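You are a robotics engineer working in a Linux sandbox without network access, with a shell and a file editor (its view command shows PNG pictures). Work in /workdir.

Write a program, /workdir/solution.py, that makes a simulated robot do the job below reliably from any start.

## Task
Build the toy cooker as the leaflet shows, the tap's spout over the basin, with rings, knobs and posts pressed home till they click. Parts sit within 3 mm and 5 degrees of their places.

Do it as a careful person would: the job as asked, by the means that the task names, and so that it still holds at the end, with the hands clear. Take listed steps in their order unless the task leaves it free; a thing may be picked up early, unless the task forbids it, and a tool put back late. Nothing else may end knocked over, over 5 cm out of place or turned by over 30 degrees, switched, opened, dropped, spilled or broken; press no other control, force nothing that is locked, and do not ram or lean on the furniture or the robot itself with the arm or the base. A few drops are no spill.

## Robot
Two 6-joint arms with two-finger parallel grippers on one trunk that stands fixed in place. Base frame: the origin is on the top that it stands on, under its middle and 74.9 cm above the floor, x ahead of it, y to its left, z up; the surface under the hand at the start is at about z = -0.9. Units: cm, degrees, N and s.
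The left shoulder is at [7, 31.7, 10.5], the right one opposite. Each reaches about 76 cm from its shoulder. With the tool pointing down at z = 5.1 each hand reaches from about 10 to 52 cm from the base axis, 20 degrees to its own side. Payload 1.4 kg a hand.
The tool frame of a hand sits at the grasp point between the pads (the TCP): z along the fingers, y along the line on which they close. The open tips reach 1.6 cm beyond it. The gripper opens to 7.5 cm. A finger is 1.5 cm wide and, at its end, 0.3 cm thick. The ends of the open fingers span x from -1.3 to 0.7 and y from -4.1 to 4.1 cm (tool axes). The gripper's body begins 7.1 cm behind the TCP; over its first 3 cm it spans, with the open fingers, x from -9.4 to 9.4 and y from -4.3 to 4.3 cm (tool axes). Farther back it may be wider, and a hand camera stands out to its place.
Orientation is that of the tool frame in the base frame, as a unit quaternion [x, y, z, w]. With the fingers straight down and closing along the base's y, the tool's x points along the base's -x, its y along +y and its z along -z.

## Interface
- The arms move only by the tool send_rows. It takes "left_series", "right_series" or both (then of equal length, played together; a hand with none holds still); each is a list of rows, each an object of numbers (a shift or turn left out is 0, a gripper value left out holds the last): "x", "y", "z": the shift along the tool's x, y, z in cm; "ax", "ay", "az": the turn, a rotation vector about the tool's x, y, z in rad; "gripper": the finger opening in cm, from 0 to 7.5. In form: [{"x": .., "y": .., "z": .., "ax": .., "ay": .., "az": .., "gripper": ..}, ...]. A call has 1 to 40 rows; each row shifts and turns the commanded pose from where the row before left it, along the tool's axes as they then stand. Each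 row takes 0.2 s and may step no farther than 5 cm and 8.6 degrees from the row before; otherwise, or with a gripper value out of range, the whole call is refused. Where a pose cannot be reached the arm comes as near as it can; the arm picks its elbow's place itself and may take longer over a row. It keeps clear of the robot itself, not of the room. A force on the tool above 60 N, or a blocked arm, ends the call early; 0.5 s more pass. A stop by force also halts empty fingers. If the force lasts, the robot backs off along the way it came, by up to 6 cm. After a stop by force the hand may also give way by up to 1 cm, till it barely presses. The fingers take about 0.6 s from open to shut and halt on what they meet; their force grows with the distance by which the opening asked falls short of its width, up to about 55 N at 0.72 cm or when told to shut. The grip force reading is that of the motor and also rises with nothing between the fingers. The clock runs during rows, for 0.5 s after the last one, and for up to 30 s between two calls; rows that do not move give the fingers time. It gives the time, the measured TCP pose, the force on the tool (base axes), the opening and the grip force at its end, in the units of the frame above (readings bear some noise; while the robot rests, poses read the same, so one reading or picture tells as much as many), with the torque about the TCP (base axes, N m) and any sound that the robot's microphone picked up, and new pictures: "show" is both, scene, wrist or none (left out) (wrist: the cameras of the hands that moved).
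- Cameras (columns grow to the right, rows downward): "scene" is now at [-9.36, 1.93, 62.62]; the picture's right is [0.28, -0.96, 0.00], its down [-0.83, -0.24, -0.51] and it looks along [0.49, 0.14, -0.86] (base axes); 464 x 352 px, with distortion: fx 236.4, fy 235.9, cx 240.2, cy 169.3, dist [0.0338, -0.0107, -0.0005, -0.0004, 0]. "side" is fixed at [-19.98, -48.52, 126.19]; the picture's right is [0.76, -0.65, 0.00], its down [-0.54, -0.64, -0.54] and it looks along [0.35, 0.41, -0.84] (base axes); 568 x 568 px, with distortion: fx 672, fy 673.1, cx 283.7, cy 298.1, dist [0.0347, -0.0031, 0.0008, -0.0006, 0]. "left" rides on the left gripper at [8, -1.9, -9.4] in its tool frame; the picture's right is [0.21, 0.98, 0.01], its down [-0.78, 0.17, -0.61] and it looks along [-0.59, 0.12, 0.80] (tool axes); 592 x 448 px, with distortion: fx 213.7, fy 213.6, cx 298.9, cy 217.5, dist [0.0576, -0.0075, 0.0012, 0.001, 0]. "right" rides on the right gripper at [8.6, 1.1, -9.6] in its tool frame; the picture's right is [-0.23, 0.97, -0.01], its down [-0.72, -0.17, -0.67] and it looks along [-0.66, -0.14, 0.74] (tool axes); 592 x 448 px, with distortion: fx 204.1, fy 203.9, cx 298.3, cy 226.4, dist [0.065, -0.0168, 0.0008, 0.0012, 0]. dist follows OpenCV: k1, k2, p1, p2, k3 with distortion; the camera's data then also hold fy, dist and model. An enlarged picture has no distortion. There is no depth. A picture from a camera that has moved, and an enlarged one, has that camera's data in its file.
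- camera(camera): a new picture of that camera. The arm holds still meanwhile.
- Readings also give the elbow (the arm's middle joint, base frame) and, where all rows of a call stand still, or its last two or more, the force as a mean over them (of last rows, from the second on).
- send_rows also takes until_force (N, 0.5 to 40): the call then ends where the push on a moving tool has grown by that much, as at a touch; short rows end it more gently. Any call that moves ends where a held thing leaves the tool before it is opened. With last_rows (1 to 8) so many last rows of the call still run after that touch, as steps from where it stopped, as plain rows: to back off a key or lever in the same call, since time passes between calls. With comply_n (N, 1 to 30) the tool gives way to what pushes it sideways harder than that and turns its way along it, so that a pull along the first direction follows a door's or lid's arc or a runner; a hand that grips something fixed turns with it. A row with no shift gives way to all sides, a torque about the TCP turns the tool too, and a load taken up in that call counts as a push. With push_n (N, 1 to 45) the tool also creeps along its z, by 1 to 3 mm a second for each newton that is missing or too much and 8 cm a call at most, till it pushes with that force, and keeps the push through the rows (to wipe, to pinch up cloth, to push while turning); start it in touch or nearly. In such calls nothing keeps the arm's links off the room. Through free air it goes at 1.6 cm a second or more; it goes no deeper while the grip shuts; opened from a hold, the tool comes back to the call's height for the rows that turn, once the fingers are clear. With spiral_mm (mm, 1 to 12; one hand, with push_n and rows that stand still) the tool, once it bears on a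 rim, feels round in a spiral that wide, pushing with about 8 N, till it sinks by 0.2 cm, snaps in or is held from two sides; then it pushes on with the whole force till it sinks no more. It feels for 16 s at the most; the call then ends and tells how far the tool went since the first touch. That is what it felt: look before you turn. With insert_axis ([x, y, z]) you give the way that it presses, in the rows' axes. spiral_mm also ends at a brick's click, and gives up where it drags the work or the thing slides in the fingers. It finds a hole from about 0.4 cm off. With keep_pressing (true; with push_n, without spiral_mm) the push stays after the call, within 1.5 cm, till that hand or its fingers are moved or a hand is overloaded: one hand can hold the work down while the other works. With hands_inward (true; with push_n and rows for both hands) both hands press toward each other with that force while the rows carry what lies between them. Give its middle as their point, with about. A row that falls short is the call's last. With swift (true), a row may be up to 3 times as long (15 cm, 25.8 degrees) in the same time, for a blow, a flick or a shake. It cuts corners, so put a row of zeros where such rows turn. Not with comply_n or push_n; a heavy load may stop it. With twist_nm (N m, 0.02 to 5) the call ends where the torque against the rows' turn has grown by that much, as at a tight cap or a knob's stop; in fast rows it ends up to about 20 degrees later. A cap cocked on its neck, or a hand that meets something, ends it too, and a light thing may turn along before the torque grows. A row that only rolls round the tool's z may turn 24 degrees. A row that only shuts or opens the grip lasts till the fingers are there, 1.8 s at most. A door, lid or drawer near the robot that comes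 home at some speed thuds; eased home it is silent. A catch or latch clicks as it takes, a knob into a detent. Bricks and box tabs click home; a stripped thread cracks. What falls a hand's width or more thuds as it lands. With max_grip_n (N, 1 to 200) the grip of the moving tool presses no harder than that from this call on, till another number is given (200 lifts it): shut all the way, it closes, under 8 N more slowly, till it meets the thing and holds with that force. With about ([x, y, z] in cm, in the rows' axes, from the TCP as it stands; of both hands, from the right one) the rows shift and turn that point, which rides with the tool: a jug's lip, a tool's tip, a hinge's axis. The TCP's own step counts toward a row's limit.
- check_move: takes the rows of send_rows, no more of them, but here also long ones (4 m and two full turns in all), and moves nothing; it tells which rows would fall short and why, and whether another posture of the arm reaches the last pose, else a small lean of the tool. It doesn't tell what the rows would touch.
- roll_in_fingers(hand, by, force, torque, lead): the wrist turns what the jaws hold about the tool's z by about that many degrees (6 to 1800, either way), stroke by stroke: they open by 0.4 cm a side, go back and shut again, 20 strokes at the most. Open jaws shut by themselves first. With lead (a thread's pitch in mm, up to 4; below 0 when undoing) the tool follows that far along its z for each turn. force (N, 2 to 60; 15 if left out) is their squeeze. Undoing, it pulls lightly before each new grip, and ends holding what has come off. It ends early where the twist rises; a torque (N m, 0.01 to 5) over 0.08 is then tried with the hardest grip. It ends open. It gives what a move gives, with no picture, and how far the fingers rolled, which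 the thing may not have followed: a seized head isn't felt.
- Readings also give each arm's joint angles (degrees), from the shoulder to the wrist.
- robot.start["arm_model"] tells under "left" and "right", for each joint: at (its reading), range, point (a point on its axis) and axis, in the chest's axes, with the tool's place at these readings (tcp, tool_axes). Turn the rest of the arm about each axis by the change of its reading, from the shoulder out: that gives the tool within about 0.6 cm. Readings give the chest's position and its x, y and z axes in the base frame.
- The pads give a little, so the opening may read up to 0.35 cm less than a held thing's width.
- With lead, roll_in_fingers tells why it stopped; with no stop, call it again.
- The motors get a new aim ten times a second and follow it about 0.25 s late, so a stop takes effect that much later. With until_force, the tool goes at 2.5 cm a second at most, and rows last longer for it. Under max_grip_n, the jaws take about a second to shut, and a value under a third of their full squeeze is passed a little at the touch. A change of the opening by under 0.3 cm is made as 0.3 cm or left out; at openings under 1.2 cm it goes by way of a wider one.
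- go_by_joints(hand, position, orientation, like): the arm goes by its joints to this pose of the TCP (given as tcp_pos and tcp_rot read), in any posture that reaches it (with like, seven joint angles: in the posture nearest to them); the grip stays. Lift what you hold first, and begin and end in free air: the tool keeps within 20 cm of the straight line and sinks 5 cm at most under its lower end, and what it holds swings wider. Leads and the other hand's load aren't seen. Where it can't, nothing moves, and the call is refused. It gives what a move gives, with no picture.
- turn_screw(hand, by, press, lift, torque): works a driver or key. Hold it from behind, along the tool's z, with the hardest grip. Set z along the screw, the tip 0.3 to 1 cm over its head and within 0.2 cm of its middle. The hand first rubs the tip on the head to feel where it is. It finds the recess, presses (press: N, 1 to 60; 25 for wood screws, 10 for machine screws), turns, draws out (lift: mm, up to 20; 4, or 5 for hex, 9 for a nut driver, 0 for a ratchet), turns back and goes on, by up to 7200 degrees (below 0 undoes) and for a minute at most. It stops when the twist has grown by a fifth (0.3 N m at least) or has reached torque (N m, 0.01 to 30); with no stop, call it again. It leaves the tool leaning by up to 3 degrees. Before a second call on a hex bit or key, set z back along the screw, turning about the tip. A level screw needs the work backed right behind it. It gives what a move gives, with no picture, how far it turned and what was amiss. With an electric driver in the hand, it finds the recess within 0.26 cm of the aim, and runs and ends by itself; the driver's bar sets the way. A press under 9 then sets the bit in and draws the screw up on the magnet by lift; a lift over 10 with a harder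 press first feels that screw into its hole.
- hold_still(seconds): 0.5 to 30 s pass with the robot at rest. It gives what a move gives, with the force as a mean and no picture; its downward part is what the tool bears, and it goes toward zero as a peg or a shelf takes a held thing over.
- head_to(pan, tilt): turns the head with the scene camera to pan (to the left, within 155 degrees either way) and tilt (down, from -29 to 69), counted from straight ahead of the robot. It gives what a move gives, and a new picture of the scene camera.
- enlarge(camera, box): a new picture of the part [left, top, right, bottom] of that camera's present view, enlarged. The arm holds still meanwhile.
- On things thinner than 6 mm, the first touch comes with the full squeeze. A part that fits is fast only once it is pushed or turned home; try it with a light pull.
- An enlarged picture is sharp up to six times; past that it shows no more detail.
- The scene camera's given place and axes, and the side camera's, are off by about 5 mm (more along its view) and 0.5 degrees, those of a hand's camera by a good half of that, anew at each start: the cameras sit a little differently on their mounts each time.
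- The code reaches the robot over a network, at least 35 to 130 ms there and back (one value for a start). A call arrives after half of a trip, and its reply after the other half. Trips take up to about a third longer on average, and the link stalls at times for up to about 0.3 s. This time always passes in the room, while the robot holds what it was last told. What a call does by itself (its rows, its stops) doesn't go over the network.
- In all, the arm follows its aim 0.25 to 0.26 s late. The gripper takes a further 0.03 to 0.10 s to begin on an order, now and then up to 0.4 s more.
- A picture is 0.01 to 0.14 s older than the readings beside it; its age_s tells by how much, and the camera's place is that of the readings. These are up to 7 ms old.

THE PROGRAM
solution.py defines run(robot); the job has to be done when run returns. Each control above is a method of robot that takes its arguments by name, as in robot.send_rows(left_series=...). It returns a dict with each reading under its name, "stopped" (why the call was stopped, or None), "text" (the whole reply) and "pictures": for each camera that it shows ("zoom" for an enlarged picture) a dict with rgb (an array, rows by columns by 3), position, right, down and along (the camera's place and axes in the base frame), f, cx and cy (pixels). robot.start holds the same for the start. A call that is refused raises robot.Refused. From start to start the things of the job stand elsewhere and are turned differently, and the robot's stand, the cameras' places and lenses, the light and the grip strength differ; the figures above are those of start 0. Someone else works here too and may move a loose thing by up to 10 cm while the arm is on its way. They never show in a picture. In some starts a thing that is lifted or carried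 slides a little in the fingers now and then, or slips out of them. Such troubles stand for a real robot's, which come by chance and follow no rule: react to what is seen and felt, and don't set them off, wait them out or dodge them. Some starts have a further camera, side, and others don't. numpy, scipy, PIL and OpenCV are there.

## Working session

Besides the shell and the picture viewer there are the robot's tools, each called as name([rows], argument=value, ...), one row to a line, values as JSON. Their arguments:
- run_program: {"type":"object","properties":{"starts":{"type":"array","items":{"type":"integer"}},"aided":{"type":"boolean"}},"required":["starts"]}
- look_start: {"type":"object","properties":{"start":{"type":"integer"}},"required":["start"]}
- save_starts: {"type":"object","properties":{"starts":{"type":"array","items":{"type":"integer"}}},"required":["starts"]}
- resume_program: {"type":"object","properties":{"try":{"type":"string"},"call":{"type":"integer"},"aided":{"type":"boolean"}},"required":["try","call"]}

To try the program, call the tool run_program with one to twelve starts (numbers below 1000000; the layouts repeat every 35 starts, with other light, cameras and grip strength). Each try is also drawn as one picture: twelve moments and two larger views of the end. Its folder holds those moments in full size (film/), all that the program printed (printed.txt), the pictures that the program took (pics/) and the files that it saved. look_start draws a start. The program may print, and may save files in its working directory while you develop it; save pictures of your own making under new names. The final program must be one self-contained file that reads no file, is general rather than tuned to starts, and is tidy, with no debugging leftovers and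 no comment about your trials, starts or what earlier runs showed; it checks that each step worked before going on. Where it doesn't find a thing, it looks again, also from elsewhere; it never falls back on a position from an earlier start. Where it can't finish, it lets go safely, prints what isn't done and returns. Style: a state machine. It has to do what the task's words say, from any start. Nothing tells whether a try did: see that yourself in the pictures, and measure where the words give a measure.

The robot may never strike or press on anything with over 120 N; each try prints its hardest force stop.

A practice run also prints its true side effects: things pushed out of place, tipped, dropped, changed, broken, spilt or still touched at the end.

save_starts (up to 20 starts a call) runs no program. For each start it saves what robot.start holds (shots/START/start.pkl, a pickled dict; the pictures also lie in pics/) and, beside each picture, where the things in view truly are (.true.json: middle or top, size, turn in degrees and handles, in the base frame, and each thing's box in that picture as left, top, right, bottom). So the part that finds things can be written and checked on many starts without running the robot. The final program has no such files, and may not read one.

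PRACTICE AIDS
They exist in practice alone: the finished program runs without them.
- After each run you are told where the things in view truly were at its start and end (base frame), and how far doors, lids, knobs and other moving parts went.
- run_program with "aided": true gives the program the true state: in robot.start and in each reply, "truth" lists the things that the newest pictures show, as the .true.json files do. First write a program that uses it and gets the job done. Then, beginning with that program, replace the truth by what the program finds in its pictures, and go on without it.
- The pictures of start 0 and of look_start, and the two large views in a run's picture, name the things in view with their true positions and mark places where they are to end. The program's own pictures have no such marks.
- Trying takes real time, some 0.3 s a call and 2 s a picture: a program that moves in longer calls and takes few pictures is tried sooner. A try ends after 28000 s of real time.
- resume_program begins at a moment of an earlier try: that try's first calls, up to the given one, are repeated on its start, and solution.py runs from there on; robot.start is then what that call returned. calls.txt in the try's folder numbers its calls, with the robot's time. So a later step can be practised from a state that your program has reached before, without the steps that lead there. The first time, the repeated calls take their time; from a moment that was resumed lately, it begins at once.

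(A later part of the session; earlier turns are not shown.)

```bash
cd /workdir && ls && wc -l src/*
```

```text
an4.py
an4b.py
an4c.py
build.py
cal1.pkl
cal2.pkl
cal4.pkl
calib1.py
calib2.py
calib3.py
calib4.py
calib5.py
col.py
dev.py
e1.py
e2.py
e3.py
ed.py
exp1.py
exp2.py
exp3.py
exp4.py
exp5.py
fd.py
io_.py
kin.py
lib.py
lint.py
mm
mont.py
nt
pa.py
pics
py
reach.py
rp.py
runs
shots
solution.py
src
src_014
src_015
src_016
start0
stiff.py
t1.py
t2.py
t3.py
t4.py
t5.py
tdiag.py
tdiag2.py
tf.py
tj.py
tmp
tmv.py
tplan.py
tr.py
treg.py
tself.py
tsnd.py
tsurv0.py
v
vis0.py
x1.py
x2.py
x3.py
x4.py
xl.py
   203 src/a_base.py
   318 src/b_parts.py
   285 src/c_vision.py
   317 src/d_arm.py
   429 src/e_plan.py
   275 src/f_survey.py
   271 src/g_hands.py
   278 src/z_job.py
  2376 total
```

```bash
cd /workdir && cat src/g_hands.py
```

```text
# ---------------------------------------------------------------- handling the parts

def misfit(thing, pose):
    """How far a part is off a pose: sideways, upward, and by what angle."""
    miss = untwist(inverse(pose) @ thing.kind.nearest_twin(thing.pose, pose))
    return length(miss[:2]), miss[2], length(miss[3:])


class Handling:
    """The skills of the hands, each of which measures before it acts and checks what it did."""

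    def __init__(self, room, head, planner):
        self.room, self.head, self.planner = room, head, planner

    def plays(self, anchor, arm, reach):
        """How the block or the rest may be off, with all that stands in it, as an arm's camera sees it."""
        group = self.room.group(anchor)
        return [Play(group, arm.tool, 0.1, 0.15), sliding(group, reach, 3.5 * reach, 0)]

    # -- taking a part

    def locate(self, arm, thing):
        """Measures, from close by, a thing that is to be taken; a part in the rest is placed by the rest."""
        room = self.room
        anchor = thing if thing.place == "table" else room.named("rest")[0] if thing.place == "rest" else room.block
        judged = anchor if thing.place == "rest" else thing
        things = [t for t in room.group(anchor) if t in (anchor, judged) or (t.place, t.kind.name) == ("rest", "post")]
        pictures = [arm.zoom(thing.corners, 2.0)] + ([] if thing is anchor else [arm.look()])
        for doubt in (1, 3):
            if thing is anchor:
                plays = [sliding(room.group(thing), 0.45 * doubt, 20 * doubt / thing.kind.radius, 0.15)]
            else:
                plays = self.plays(anchor, arm, 0.35 * doubt)
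                plays += [leaning(thing, 0.1 * doubt ** 2, doubt ** 2)] * (thing is judged)
            fit = Fit(pictures, things, plays, room.things)
            fit.search([anchor], 6 + doubt).search([judged], 4 + doubt, 400 * doubt).polish()
            note("locate", thing.kind.name, "q %.2f c %.2f" % (fit.quality(judged), fit.colour(thing)), change(fit, thing)); overlay(fit, "%03d_locate" % pictures[0].call); self.fit = fit  #D
            if fit.quality(judged) > 0.54 - 0.04 * doubt and (thing is not anchor or fit.colour(thing) > 0.05):
                return
            fit.undo()
        room.lose([thing] if thing is not anchor and fit.quality(anchor) > 0.5 else room.group(anchor))
        raise Trouble(f"the {thing.kind.name} is not where it was")

    def grasp(self, arm, thing, grasp):
        """Brings the open fingers round a thing, measuring it twice on the way, and shuts them."""
        hold, expected = thing.kind.grasps[grasp], thing.pose
        arm.set_jaws(jaw_room(thing.kind, grasp, True))
        arm.hover(thing.pose @ hold @ shift(z=-3.5))
        self.locate(arm, thing)
        cost = self.planner.posture_costs(arm, thing.pose @ hold[None], arm.opening, [thing])
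        if np.dot(gap(expected, thing.pose), (1, 4)) > 1 and np.isinf(cost):
            raise Trouble(f"the {thing.kind.name} has moved")
        arm.descend(thing.pose @ hold @ shift(z=-3.5))
        arm.slide(thing.pose @ hold @ shift(z=-2))
        arm.settle(0.15, 1)
        self.locate(arm, thing)
        arm.slide(thing.pose @ hold)
        arm.settle(0.1, 3)
        note("at grasp", untwist(inverse(thing.pose @ hold) @ arm.tool) / np.repeat((1, DEG), 3))  #D
        if gap(arm.tool, arm.target)[0] > 0.6:
            raise Trouble(f"the fingers do not get down to the {thing.kind.name}")
        arm.set_jaws(0, thing.kind.squeeze)
        note("width", arm.opening, "%.2f" % thing.kind.widths[grasp], untwist(inverse(thing.pose @ hold) @ arm.tool) / np.repeat((1, DEG), 3))  #D

    def take(self, thing, move):
        arm, kind, thing.pose = move.arm, thing.kind, move.source
        self.grasp(arm, thing, move.grasp)
        if arm.opening < 0.15:
            self.room.lose([thing])
        if arm.opening < 0.15 or abs(arm.opening - kind.widths[move.grasp]) > 0.45:
            raise Trouble(f"the fingers did not get hold of the {kind.name}")
        miss = untwist(inverse(arm.tool) @ thing.pose @ kind.grasps[move.grasp]) * (1, 0, 1, 0, 1, 0)
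        grasp, tool = kind.settles[move.grasp], arm.target
        thing.origin = Spot(thing.pose, thing.place, self.room.lift_for(thing))
        arm.pick_up(thing, grasp, twist(miss) @ inverse(kind.grasps[grasp]))
        arm.slide(shift(z=thing.origin.lift) @ tool, 0.6)
        arm.rise(2)
        if thing.origin.place == "rest" and not self.rest_stays(arm):
            arm.slide(tool, 0.4)
            self.let_go(arm, *thing.origin[:2])
            raise Trouble(f"the {kind.name} sticks in the rest")

    def rest_stays(self, arm):
        """Whether the rest still stands on the table, as far as the hand's camera can tell."""
        rest = self.room.named("rest")[0]
        fit = Fit([arm.look()], [rest], self.plays(rest, arm, 0.4), self.room.things).search([rest], 7).polish()
        note("rest stays %.2f" % fit.quality(rest), len(fit.matches[rest]), change(fit, rest))  #D
        if fit.quality(rest) < 0.45:
            fit.undo()
        return fit.quality(rest) > 0.4 or len(fit.matches[rest]) < 30

    def open_up(self, arm):
        arm.set_jaws(arm.opening + 1.2)
        arm.slide(arm.target @ shift(z=-4))

    def let_go(self, arm, pose, place):
        arm.load.pose, arm.load.place, arm.load = pose, place, None
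        self.open_up(arm)

    def withdraw(self, arm):
        """Frees an arm from whatever it was at, and finds out whether it still holds its part."""
        thing = arm.load
        if thing:
            arm.set_jaws(0, thing.kind.squeeze)
            if arm.has_lost_load:
                thing.place = arm.load = None
                self.room.lose([thing])
        arm.relax()
        if not thing:
            self.open_up(arm)
        arm.rise(4)
        arm.resync()

    def slide_block(self, arm, grasp, pose):
        """Pinches the block by a wall of the basin's hole and slides it to a pose, checking where it has got to."""
        block = self.room.block
        self.grasp(arm, block, grasp)
        for _ in range(3):
            if arm.opening < 2.5:
                raise Trouble("the fingers have no hold of the block")
            pose[2, 3], before = block.pose[2, 3], arm.tool
            steps = int(np.dot(gap(block.pose, pose), (1, 15)) / 1.5)
            if steps > 0:
                way = blend(block.pose, pose, np.minimum(np.arange(1, steps + 4) / steps, 1))
                arm.haul(shift(z=0.4) @ way @ inverse(block.pose) @ arm.target, 6)
                arm.relax()
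                moved = arm.tool @ inverse(before) @ block.pose
                block.pose = shift(*moved[:2, 3], pose[2, 3]) @ turn(Z, heading(moved))
                self.locate(arm, block)
                note("drag", untwist(inverse(pose) @ block.pose)[[0, 1, 5]] / (1, 1, DEG), untwist(inverse(block.pose @ block.kind.grasps[grasp]) @ arm.tool) / np.repeat((1, DEG), 3), arm.opening, arm.force)  #D
        self.open_up(arm)
        self.locate(arm, block)

    # -- putting it down

    def guides(self, kind):
        """The parts on the block that take a part of this kind."""
        return [post for post in self.room.named("post") if post.place == "home" and kind.name in ("board", "plank")]

    def seat_for(self, kind, on_block):
        """Where a part has to go, which for the board and the plank follows the tops of the posts."""
        block, posts = self.room.block, self.guides(kind)
        if len(posts) < 2:
            return block.pose @ on_block
        left, right = sorted(((inverse(block.pose) @ post.pose @ shift(z=POST["shoulder"] * kind.scale))[:3, 3]
                              for post in posts), key=lambda top: top[0])
        middle = shift(*(left + right)[:2] / 2) @ turn(Z, np.arctan2(*(right - left)[1::-1]))
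        return block.pose @ middle @ shift(*-on_block[:2, 3]) @ on_block

    def bring_camera(self, arm, points):
        """Takes a hand's camera to where it sees these points from the side, past the other arm."""
        other = self.room.other(arm)
        postures, eyes, seen = self.planner.lookouts(arm, points, 50, 20000)
        centres, radii = other.balls(other.q[None], other.opening)
        merits = [(row & ~behind_balls(points - eye, centres[0] - eye, radii + 1)).mean()
                  - (length(eye - points[0]) + eye[2]) / 150 for eye, row in zip(eyes, seen)]
        if max(merits, default=0) > 0.1:
            arm.travel(postures[np.argmax(merits)], 5)

    def fit_on_block(self, arm, thing, pictures, doubt):
        block, guides = self.room.block, self.guides(thing.kind)
        plays = self.plays(block, arm, 0.15 + 0.1 * doubt) + [leaning(post, 0.05, 0.4) for post in guides]
        plays += [Play([picture], block.pose, 0.25, 0.3) for picture in pictures[2:]]
        if thing.place == "hand":
            plays.append(Play([thing], arm.tool, (0.15 * doubt, 0.06, 0.15 * doubt), (0.8, 2.5 * doubt, 0.8)))
        else:
            plays.append(Play([thing], thing.pose @ shift(z=thing.kind.entry / 2), np.multiply((0.1, 0.1, 0.3), doubt),
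                              1.5 * doubt))
        fit = Fit(pictures, [block, thing] + guides, plays, self.room.things)
        fit.search([block], 6).search([thing], 5 + doubt).polish(0.15)
        note("measure q %.2f %.2f n %d %d" % (fit.quality(block), fit.quality(thing), len(fit.matches[block]), len(fit.matches[thing])), "blk", change(fit, block), "part", change(fit, thing)); overlay(fit, "%03d_measure%d" % (pictures[0].call, doubt))  #D
        return fit

    def measure(self, arm, thing, on_block):
        """Measures the block, and a part in the hand or on the block, in the same pictures."""
        block, kind, other = self.room.block, thing.kind, self.room.other(arm)
        near = np.vstack([thing.corners, carry(block.pose @ on_block, kind.corners)])
        pictures = [arm.look(), arm.zoom(near[near[:, 2] < near[:, 2].min() + 13], 1.5), self.head.zoom(near, 3)]
        if not other.stowed:
            pictures.append(other.zoom(near, 3))
        fit = self.fit_on_block(arm, thing, pictures, 1)
        if min(fit.quality(block), fit.quality(thing)) < 0.6:           # one of them may have slid
            values = fit.undo()
            wide = self.fit_on_block(arm, thing, pictures, 4)
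            if wide.quality(block) + wide.quality(thing) > fit.quality(block) + fit.quality(thing) + 0.07:
                fit, values = wide, wide.values
            fit.adopt(values)
        if fit.quality(block) < 0.45:
            fit.undo()
            self.room.lose(self.room.group(block))
            raise Trouble("the block is not where it was")
        if fit.quality(thing) < 0.38 and not thing.clicked:
            fit.undo()
            raise Trouble(f"the {kind.name} is not seen where it should be")
        if thing.place == "hand":
            arm.grip = inverse(arm.tool) @ thing.pose
        return misfit(thing, self.seat_for(kind, on_block))

    def put_down(self, arm, pose, place="table"):
        thing = arm.load
        arm.hover(shift(z=3) @ pose @ inverse(arm.grip))
        arm.descend(shift(z=2) @ pose @ inverse(arm.grip))
        for _ in range(8):
            if arm.held_up < 0.45:
                arm.step_down(np.clip(thing.pose[2, 3] - pose[2, 3], 0.35, 0.8))
        self.let_go(arm, pose, place)

    def enter(self, arm, seat):
        """Lowers the part onto its seat, the more slowly the more it strays; tells whether it went in."""
        thing, mouth = arm.load, shift(z=arm.load.kind.entry) @ seat
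        feet = thing.kind.corners[:8] * (not thing.kind.round, 0, 0)
        arm.slide(shift(z=0.95) @ mouth @ inverse(arm.grip), 0.4)
        for _ in range(26):
            height = thing.pose[2, 3] - mouth[2, 3]
            astray = length((carry(thing.pose, feet) - carry(mouth, feet))[:, :2]).max() > 0.08
            note("  enter", untwist(inverse(mouth) @ thing.pose) / np.repeat((1, DEG), 3), "%.2f" % arm.held_up, arm.force)  #D
            if height < -0.45 or arm.held_up > 1.3:
                break
            arm.step_down(0.3 if height < 0.1 else 0.07 if astray else 0.18)
        return height < -0.45

    def push_home(self, arm, on_block, clicks):
        """Lowers the part, and presses it if it has to click; tells whether it is far enough in to be let go."""
        thing, kind, seat = arm.load, arm.load.kind, self.room.block.pose @ on_block
        for _ in range(30):
            height = thing.pose[2, 3] - seat[2, 3] - kind.drop
            note("  lower", untwist(inverse(seat) @ thing.pose) / np.repeat((1, DEG), 3), "%.2f" % arm.held_up, arm.force)  #D
            if height < 0 or arm.held_up > 1.4 or arm.clicks > clicks:
                break
            arm.step_down(np.clip(height, 0.3, 0.8))
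        if kind.clicks and arm.clicks == clicks:
            arm.bear_down(thing.pose[:3, 3], CLICK_FORCE)
        arm.relax()
        thing.clicked = arm.clicks > clicks
        return thing.clicked or all(np.less(self.measure(arm, thing, on_block), (0.35, kind.drop + 0.6, 6 * DEG)))

    def insert(self, arm, on_block):
        """Puts the part in at a pose on the block; where it does not go in, it is tried a little to each side."""
        thing, kind, above = arm.load, arm.load.kind, shift(z=arm.load.kind.entry + 1.1)
        arm.hover(above @ self.seat_for(kind, on_block) @ inverse(arm.grip), 4)
        self.measure(arm, thing, on_block)
        for attempt, aside in enumerate([(0, 0)] * 2 + list(0.16 * halo(np.array([0, 0, 1.0]), 5)[:, :2])):
            arm.descend(above @ self.seat_for(kind, on_block) @ inverse(arm.grip))
            if attempt == (0 if kind.name == "tap" else 1):
                self.bring_camera(self.room.other(arm), thing.corners[:8])
            self.measure(arm, thing, on_block)
            seat, clicks = self.seat_for(kind, on_block), arm.clicks
            if self.enter(arm, shift(*aside) @ seat) and self.push_home(arm, on_block, clicks):
                self.let_go(arm, self.seat_for(kind, on_block), "socket")
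                return
            arm.relax()
            arm.slide(shift(z=(above @ seat - thing.pose)[2, 3]) @ arm.target)
            arm.rise(1)
        raise Trouble(f"the {kind.name} does not go in")

    def press(self, arm, thing, tool):
        """Presses a part down with the shut fingers, which touch it at that pose."""
        clicks = arm.clicks
        arm.rise(3)
        arm.hover(shift(z=1.5) @ tool, 4)
        arm.set_jaws(0)
        arm.descend(shift(z=1.5) @ tool)
        for _ in range(16):
            if arm.held_up < 1.0:
                arm.step_down(0.4)
        arm.bear_down((arm.tool @ shift(z=FINGER_TIP))[:3, 3], CLICK_FORCE if thing.kind.clicks else 12)
        thing.clicked |= arm.clicks > clicks
        arm.relax()
        arm.rise(4)
```

```bash
cd /workdir && cat src/z_job.py
```

```text
# ---------------------------------------------------------------- the job

State = Enum("State", "PARK ORIENT CALIBRATE SURVEY EXPLORE REVIEW ARRANGE CHOOSE TAKE PLACE CHECK PRESS "
                      "RECOVER GIVE_UP DONE")


class Job:
    """The state machine: each state is a method that does its work and returns the next state."""
    PATIENCE = 8                                        # troubles in one step before the job is given up

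    def __init__(self, robot):
        self.robot, self.room = robot, Room()
        self.room.arms = [Arm(robot, self.room, side) for side in ARM_BASES]
        self.head = Head(robot, self.room)
        self.finder, self.planner = Finder(self.room), Planner(self.room)
        self.handling = Handling(self.room, self.head, self.planner)
        self.kinds, self.views, self.troubles, self.searches = {}, [], 0, 0
        self.done = {}                                  # the part that each finished step has put in
        self.stand, self.slides = None, 0               # where the block is to be slid, and how often it has been
        self.step, self.thing, self.move, self.on_block, self.presses = None, None, None, None, 0
        self.state = State.PARK

    @property
    def steps(self):
        return [step for step in STEPS if step not in self.done]

    def run(self):
        while self.state is not State.DONE:
            snapshot(self)  #D
            try:
                self.state = getattr(self, self.state.name.lower())()
            except (Trouble, self.robot.Refused) as trouble:
                note("TROUBLE", trouble)  #D
                print(f"{self.state.name.lower()}: {str(trouble)[:100]}")
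                self.troubles += 1
                if self.state in (State.TAKE, State.PLACE, State.CHECK):
                    self.thing.shunned[self.move.arm, self.move.grasp] += 1
                self.state = State.RECOVER if self.troubles < self.PATIENCE else State.GIVE_UP

    def stow(self, but=None):
        """Folds the empty arms out of the way; one that holds a part waits over where it took it."""
        for arm in self.room.arms:
            if arm is not but and not arm.stowed:
                if arm.load:
                    arm.hover(shift(z=4) @ arm.load.origin.pose @ inverse(arm.grip))
                else:
                    arm.rise(3)
                    arm.travel(STOWED)
                    arm.resync()

    # -- getting to know the place

    def park(self):
        """Lifts both hands clear of whatever they start next to, and folds the arms out of the head's view."""
        for arm in self.room.arms:
            arm.rise(12)
            for q in np.r_[arm.aim[0], STOWED[1:3], arm.aim[3:]], STOWED:
                arm.swing(np.linspace(arm.aim, q, 60))
            arm.resync()
        return State.ORIENT

    def orient(self):
        """Finds the table and the large things, well enough to move about."""
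        room, finder = self.room, self.finder
        self.stow()
        views = self.head.look_round()
        finder.map_table(views)
        room.things = []
        for make in (make_block, make_leaflet):
            finder.find_sized(make, views, self.head)
        room.missing = [filled_rest(make_kinds(room.block.kind.scale))]
        finder.find_missing(views, self.head)
        finder.map_clutter(views)
        return State.CALIBRATE

    def calibrate(self):
        """Looks at the block from many sides to learn how far the readings are off, and how large the toy is."""
        room, block = self.room, self.room.block
        calibration = Calibration(room, self.head, block)
        calibration.check(0, 0)
        for arm in room.arms:
            for q in calibration.postures(arm, self.planner, 10):
                arm.travel(q, 5)
                seen = len(calibration.sightings[arm])
                picture = arm.look() if seen < 2 else arm.zoom(block.corners, 2.5)
                if not calibration.add(arm, picture, 0.4 + 1.6 / (seen + 1), 0.8 + 2.7 / (seen + 1)):
                    arm.travel(STOWED, 5)
                    calibration.check(0, 0)
            arm.travel(STOWED, 5)
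            if len(calibration.sightings[arm]) < 7:
                raise Trouble(f"the {arm.side} hand's camera has not seen the block often enough")
        for pan, tilt in (40, 10), (-40, 10), (0, -15):
            calibration.check(pan, tilt)
        for arm in room.arms: note(arm.side, arm.offsets / DEG, arm.mount_error[:3], untwist(inverse(arm.given_base) @ arm.base) / np.repeat((1, DEG), 3), arm.backlash / DEG)  #D
        note("chi", (calibration.misses(calibration.values)[len(calibration.values):].reshape(-1, 6) ** 2).sum(1).round(0), "L", block.kind.scale * 27, room.table)  #D
        self.kinds = make_kinds(block.kind.scale)
        room.things, self.finder.refuted = [block], {}
        room.missing = [filled_rest(self.kinds)] + [[Thing(self.kinds[name], np.eye(4), None)] for name, _ in STEPS
                                                    if name not in ("post", "board")]
        return State.SURVEY

    def survey(self):
        """Checks that everything still is where it was, and looks for what is missing."""
        room, finder = self.room, self.finder
        self.stow()
        self.views = self.head.look_round([5])
        for thing in room.at("table"):
            if thing.kind.name in self.kinds and not finder.confirm(room.group(thing), self.views[0], self.head):
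                room.lose(room.group(thing))
        if room.missing:
            self.views += self.head.look_round([50, -50])
            if not room.named("leaflet"):
                finder.map_table(self.views)
                finder.find_sized(make_leaflet, self.views, self.head)
            finder.find_missing(self.views, self.head)
            finder.map_clutter(self.views)
        if not room.missing:
            self.searches = 0
        wanted = ["block"] + [name for name, _ in self.steps[:1]]
        urgent = any(thing.kind.name in wanted for group in room.missing for thing in group)
        return State.EXPLORE if room.missing and self.searches < (3 if urgent else 1) else State.REVIEW

    def explore(self):
        """Looks for what is still missing with the hands' cameras, first where the head cannot see."""
        room, finder, lookouts = self.room, self.finder, []
        self.searches += 1
        cells = finder.cells(3.5) + (0, 0, 0.5)
        unseen = np.where(room.concealed(cells, self.views[0].pose[None, :3, 3])
                          | self.views[0].behind_robot(carry(inverse(self.views[0].pose), cells)), 1, 0.05)
        for arm in room.arms:
            if not arm.load:
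                postures, _, seen = self.planner.lookouts(arm, cells, 42, 1500)
                lookouts += [(arm, q, row) for q, row in zip(postures, seen)]
        for _ in range(12):
            if room.missing and lookouts:
                arm, q, seen = max(lookouts, key=lambda lookout: unseen @ lookout[2])
                unseen[seen] *= 0.03
                self.stow(but=arm)
                arm.travel(q, 5)
                finder.find_missing([arm.look()], arm)
        self.stow()
        finder.map_clutter(self.views)
        finder.refuted = {}
        return State.REVIEW

    def review(self):
        """Looks whether the parts that no click holds are still in place; a doubtful one is checked from close by."""
        room, steps = self.room, [step for step in STEPS[::-1] if step in self.done and not self.done[step].clicked]
        if not steps or room.at("socket", "hand"):
            return State.ARRANGE
        parts = [self.done[step] for step in steps]
        picture = self.head.zoom(np.vstack([thing.corners for thing in room.group(room.block)]), 1)
        for step, part, showing in zip(steps, parts, self.finder.showing(parts, picture)):
            note("  review", part.kind.name, "%.2f %.2f" % (showing, part.showing))  #D
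            if showing < 0.62 * part.showing:
                arm = min(room.arms, key=lambda arm: abs(length(arm.base[:3, 3] - part.middle) - 40))
                self.handling.bring_camera(arm, part.corners[part.corners[:, 2] > room.block.pose[2, 3]])
                self.step, self.thing, self.move, self.presses = step, part, Move(arm, 0, None, None), 0
                self.on_block = shift(*np.multiply(step[1], part.kind.scale))
                del self.done[step]
                return State.CHECK
            part.showing = max(showing, part.showing)
        return State.ARRANGE

    def arrange(self):
        """Slides the bare block to where the arms can build on it, once the small parts are out of its way."""
        room, block = self.room, self.room.block
        if room.at("home", "socket", "hand") or self.slides >= 3:
            return State.CHOOSE
        if self.stand is None:
            self.stand = self.planner.better_stand(block, self.steps)
        if self.stand is None:
            return State.CHOOSE
        cost, arm, grasp, aside = self.planner.drag(block, self.stand)
        note("STAND", (self.stand - block.pose)[:2, 3], "%.0f" % np.degrees(heading(inverse(block.pose) @ self.stand)), cost, grasp, [t.kind.name for t in aside])  #D
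        if aside:
            self.thing = aside[0]
            way = [Thing(block.kind, pose) for pose in blend(block.pose, self.stand, np.linspace(0, 1, 5))]
            cost, self.move = self.planner.way_aside(self.thing, way)
            if np.isfinite(cost):
                return State.TAKE
        stand, self.stand, self.slides = self.stand, None, self.slides + 1
        if np.isfinite(cost):
            self.stow(but=arm)
            self.handling.slide_block(arm, grasp, stand)
        return State.SURVEY

    # -- one step of the leaflet

    def choose(self):
        """Picks the part, the arm and the grasp for the next step."""
        if not self.steps:
            self.stow()
            print("The cooker is built.")
            return State.DONE
        room, self.step, name = self.room, self.steps[0], self.steps[0][0]
        loose, goals = self.planner.open_step(self.steps)
        for thing in room.at("hand"):
            cost, self.move = self.planner.route(thing, goals[0]) if thing in loose else (np.inf, self.move)
            if not np.isfinite(cost) or (thing.origin.place == "table" and self.troubles % 2 == 0):
                self.move = self.planner.way_aside(thing, [])[1] or self.move._replace(target=thing.origin)
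            self.on_block = inverse(room.block.pose) @ self.move.target.pose
            return State.PLACE
        if not loose:
            raise Trouble(f"the {name} is not to be found")
        started = [thing for thing in loose if thing.place == "socket"]
        self.thing, (cost, self.move) = allot(started or loose, goals, self.planner.route)
        if not np.isfinite(cost):
            raise Trouble(f"the {name} is out of reach")
        note("CHOSE", name, "%.1f" % cost, self.move.arm.side, self.move.grasp, self.move.target.place, "tilt %.0f" % np.degrees(np.arccos(-self.thing.kind.grasps[self.move.grasp][2, 2])))  #D
        self.on_block = inverse(room.block.pose) @ self.move.target.pose
        return State.TAKE

    def take(self):
        self.stow(but=self.move.arm)
        self.handling.take(self.thing, self.move)
        return State.PLACE

    def place(self):
        arm, spot = self.move.arm, self.move.target
        if spot.place in ("table", "rest"):
            self.handling.put_down(arm, spot.pose, spot.place)
        else:
            self.handling.insert(arm, self.on_block)
        self.presses = 0
        return State.CHECK if spot.place == "home" else State.SURVEY

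    def check(self):
        """Measures how the part sits, and decides whether it needs pressing or has to be put in anew."""
        thing = self.thing
        thing.place, thing.showing = "socket", 0
        if thing.clicked:
            thing.place, self.done[self.step] = "home", thing
        aside, height, angle = self.handling.measure(self.move.arm, thing, self.on_block)
        note("SEATED", thing.kind.name, "%.2f %.2f %.1f" % (aside, height, angle / DEG), thing.clicked)  #D
        seated = aside < 0.28 and height < 0.22 and angle < 4.5 * DEG
        if thing.clicked or (seated and (self.presses == 2 or not thing.kind.clicks)):
            thing.place, self.done[self.step], self.troubles = "home", thing, 0
            thing.pose = self.handling.seat_for(thing.kind, self.on_block)
            return State.SURVEY
        if aside < 0.5 and angle < 20 * DEG and self.presses < 2:
            return State.PRESS
        raise Trouble(f"the {thing.kind.name} does not sit right")

    def press(self):
        self.presses += 1
        tool = self.planner.pressing(self.move.arm, self.thing)
        if tool is not None:
            self.handling.press(self.move.arm, self.thing, tool)
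        return State.CHECK

    # -- when something has gone wrong

    def recover(self):
        for arm in self.room.arms:
            if not arm.stowed:
                self.handling.withdraw(arm)
        self.finder.refuted = {}
        return State.SURVEY if self.kinds else State.ORIENT

    def give_up(self):
        try:
            for arm in self.room.arms:
                if arm.load:
                    self.handling.withdraw(arm)
                if arm.load:
                    self.handling.put_down(arm, *arm.load.origin[:2])
            self.stow()
        except (Trouble, self.robot.Refused) as trouble:
            print(f"The hands could not be cleared: {trouble}")
        print("Not put in:", ", ".join(name for name, _ in self.steps))
        return State.DONE


def run(robot):
    Job(robot).run()
```

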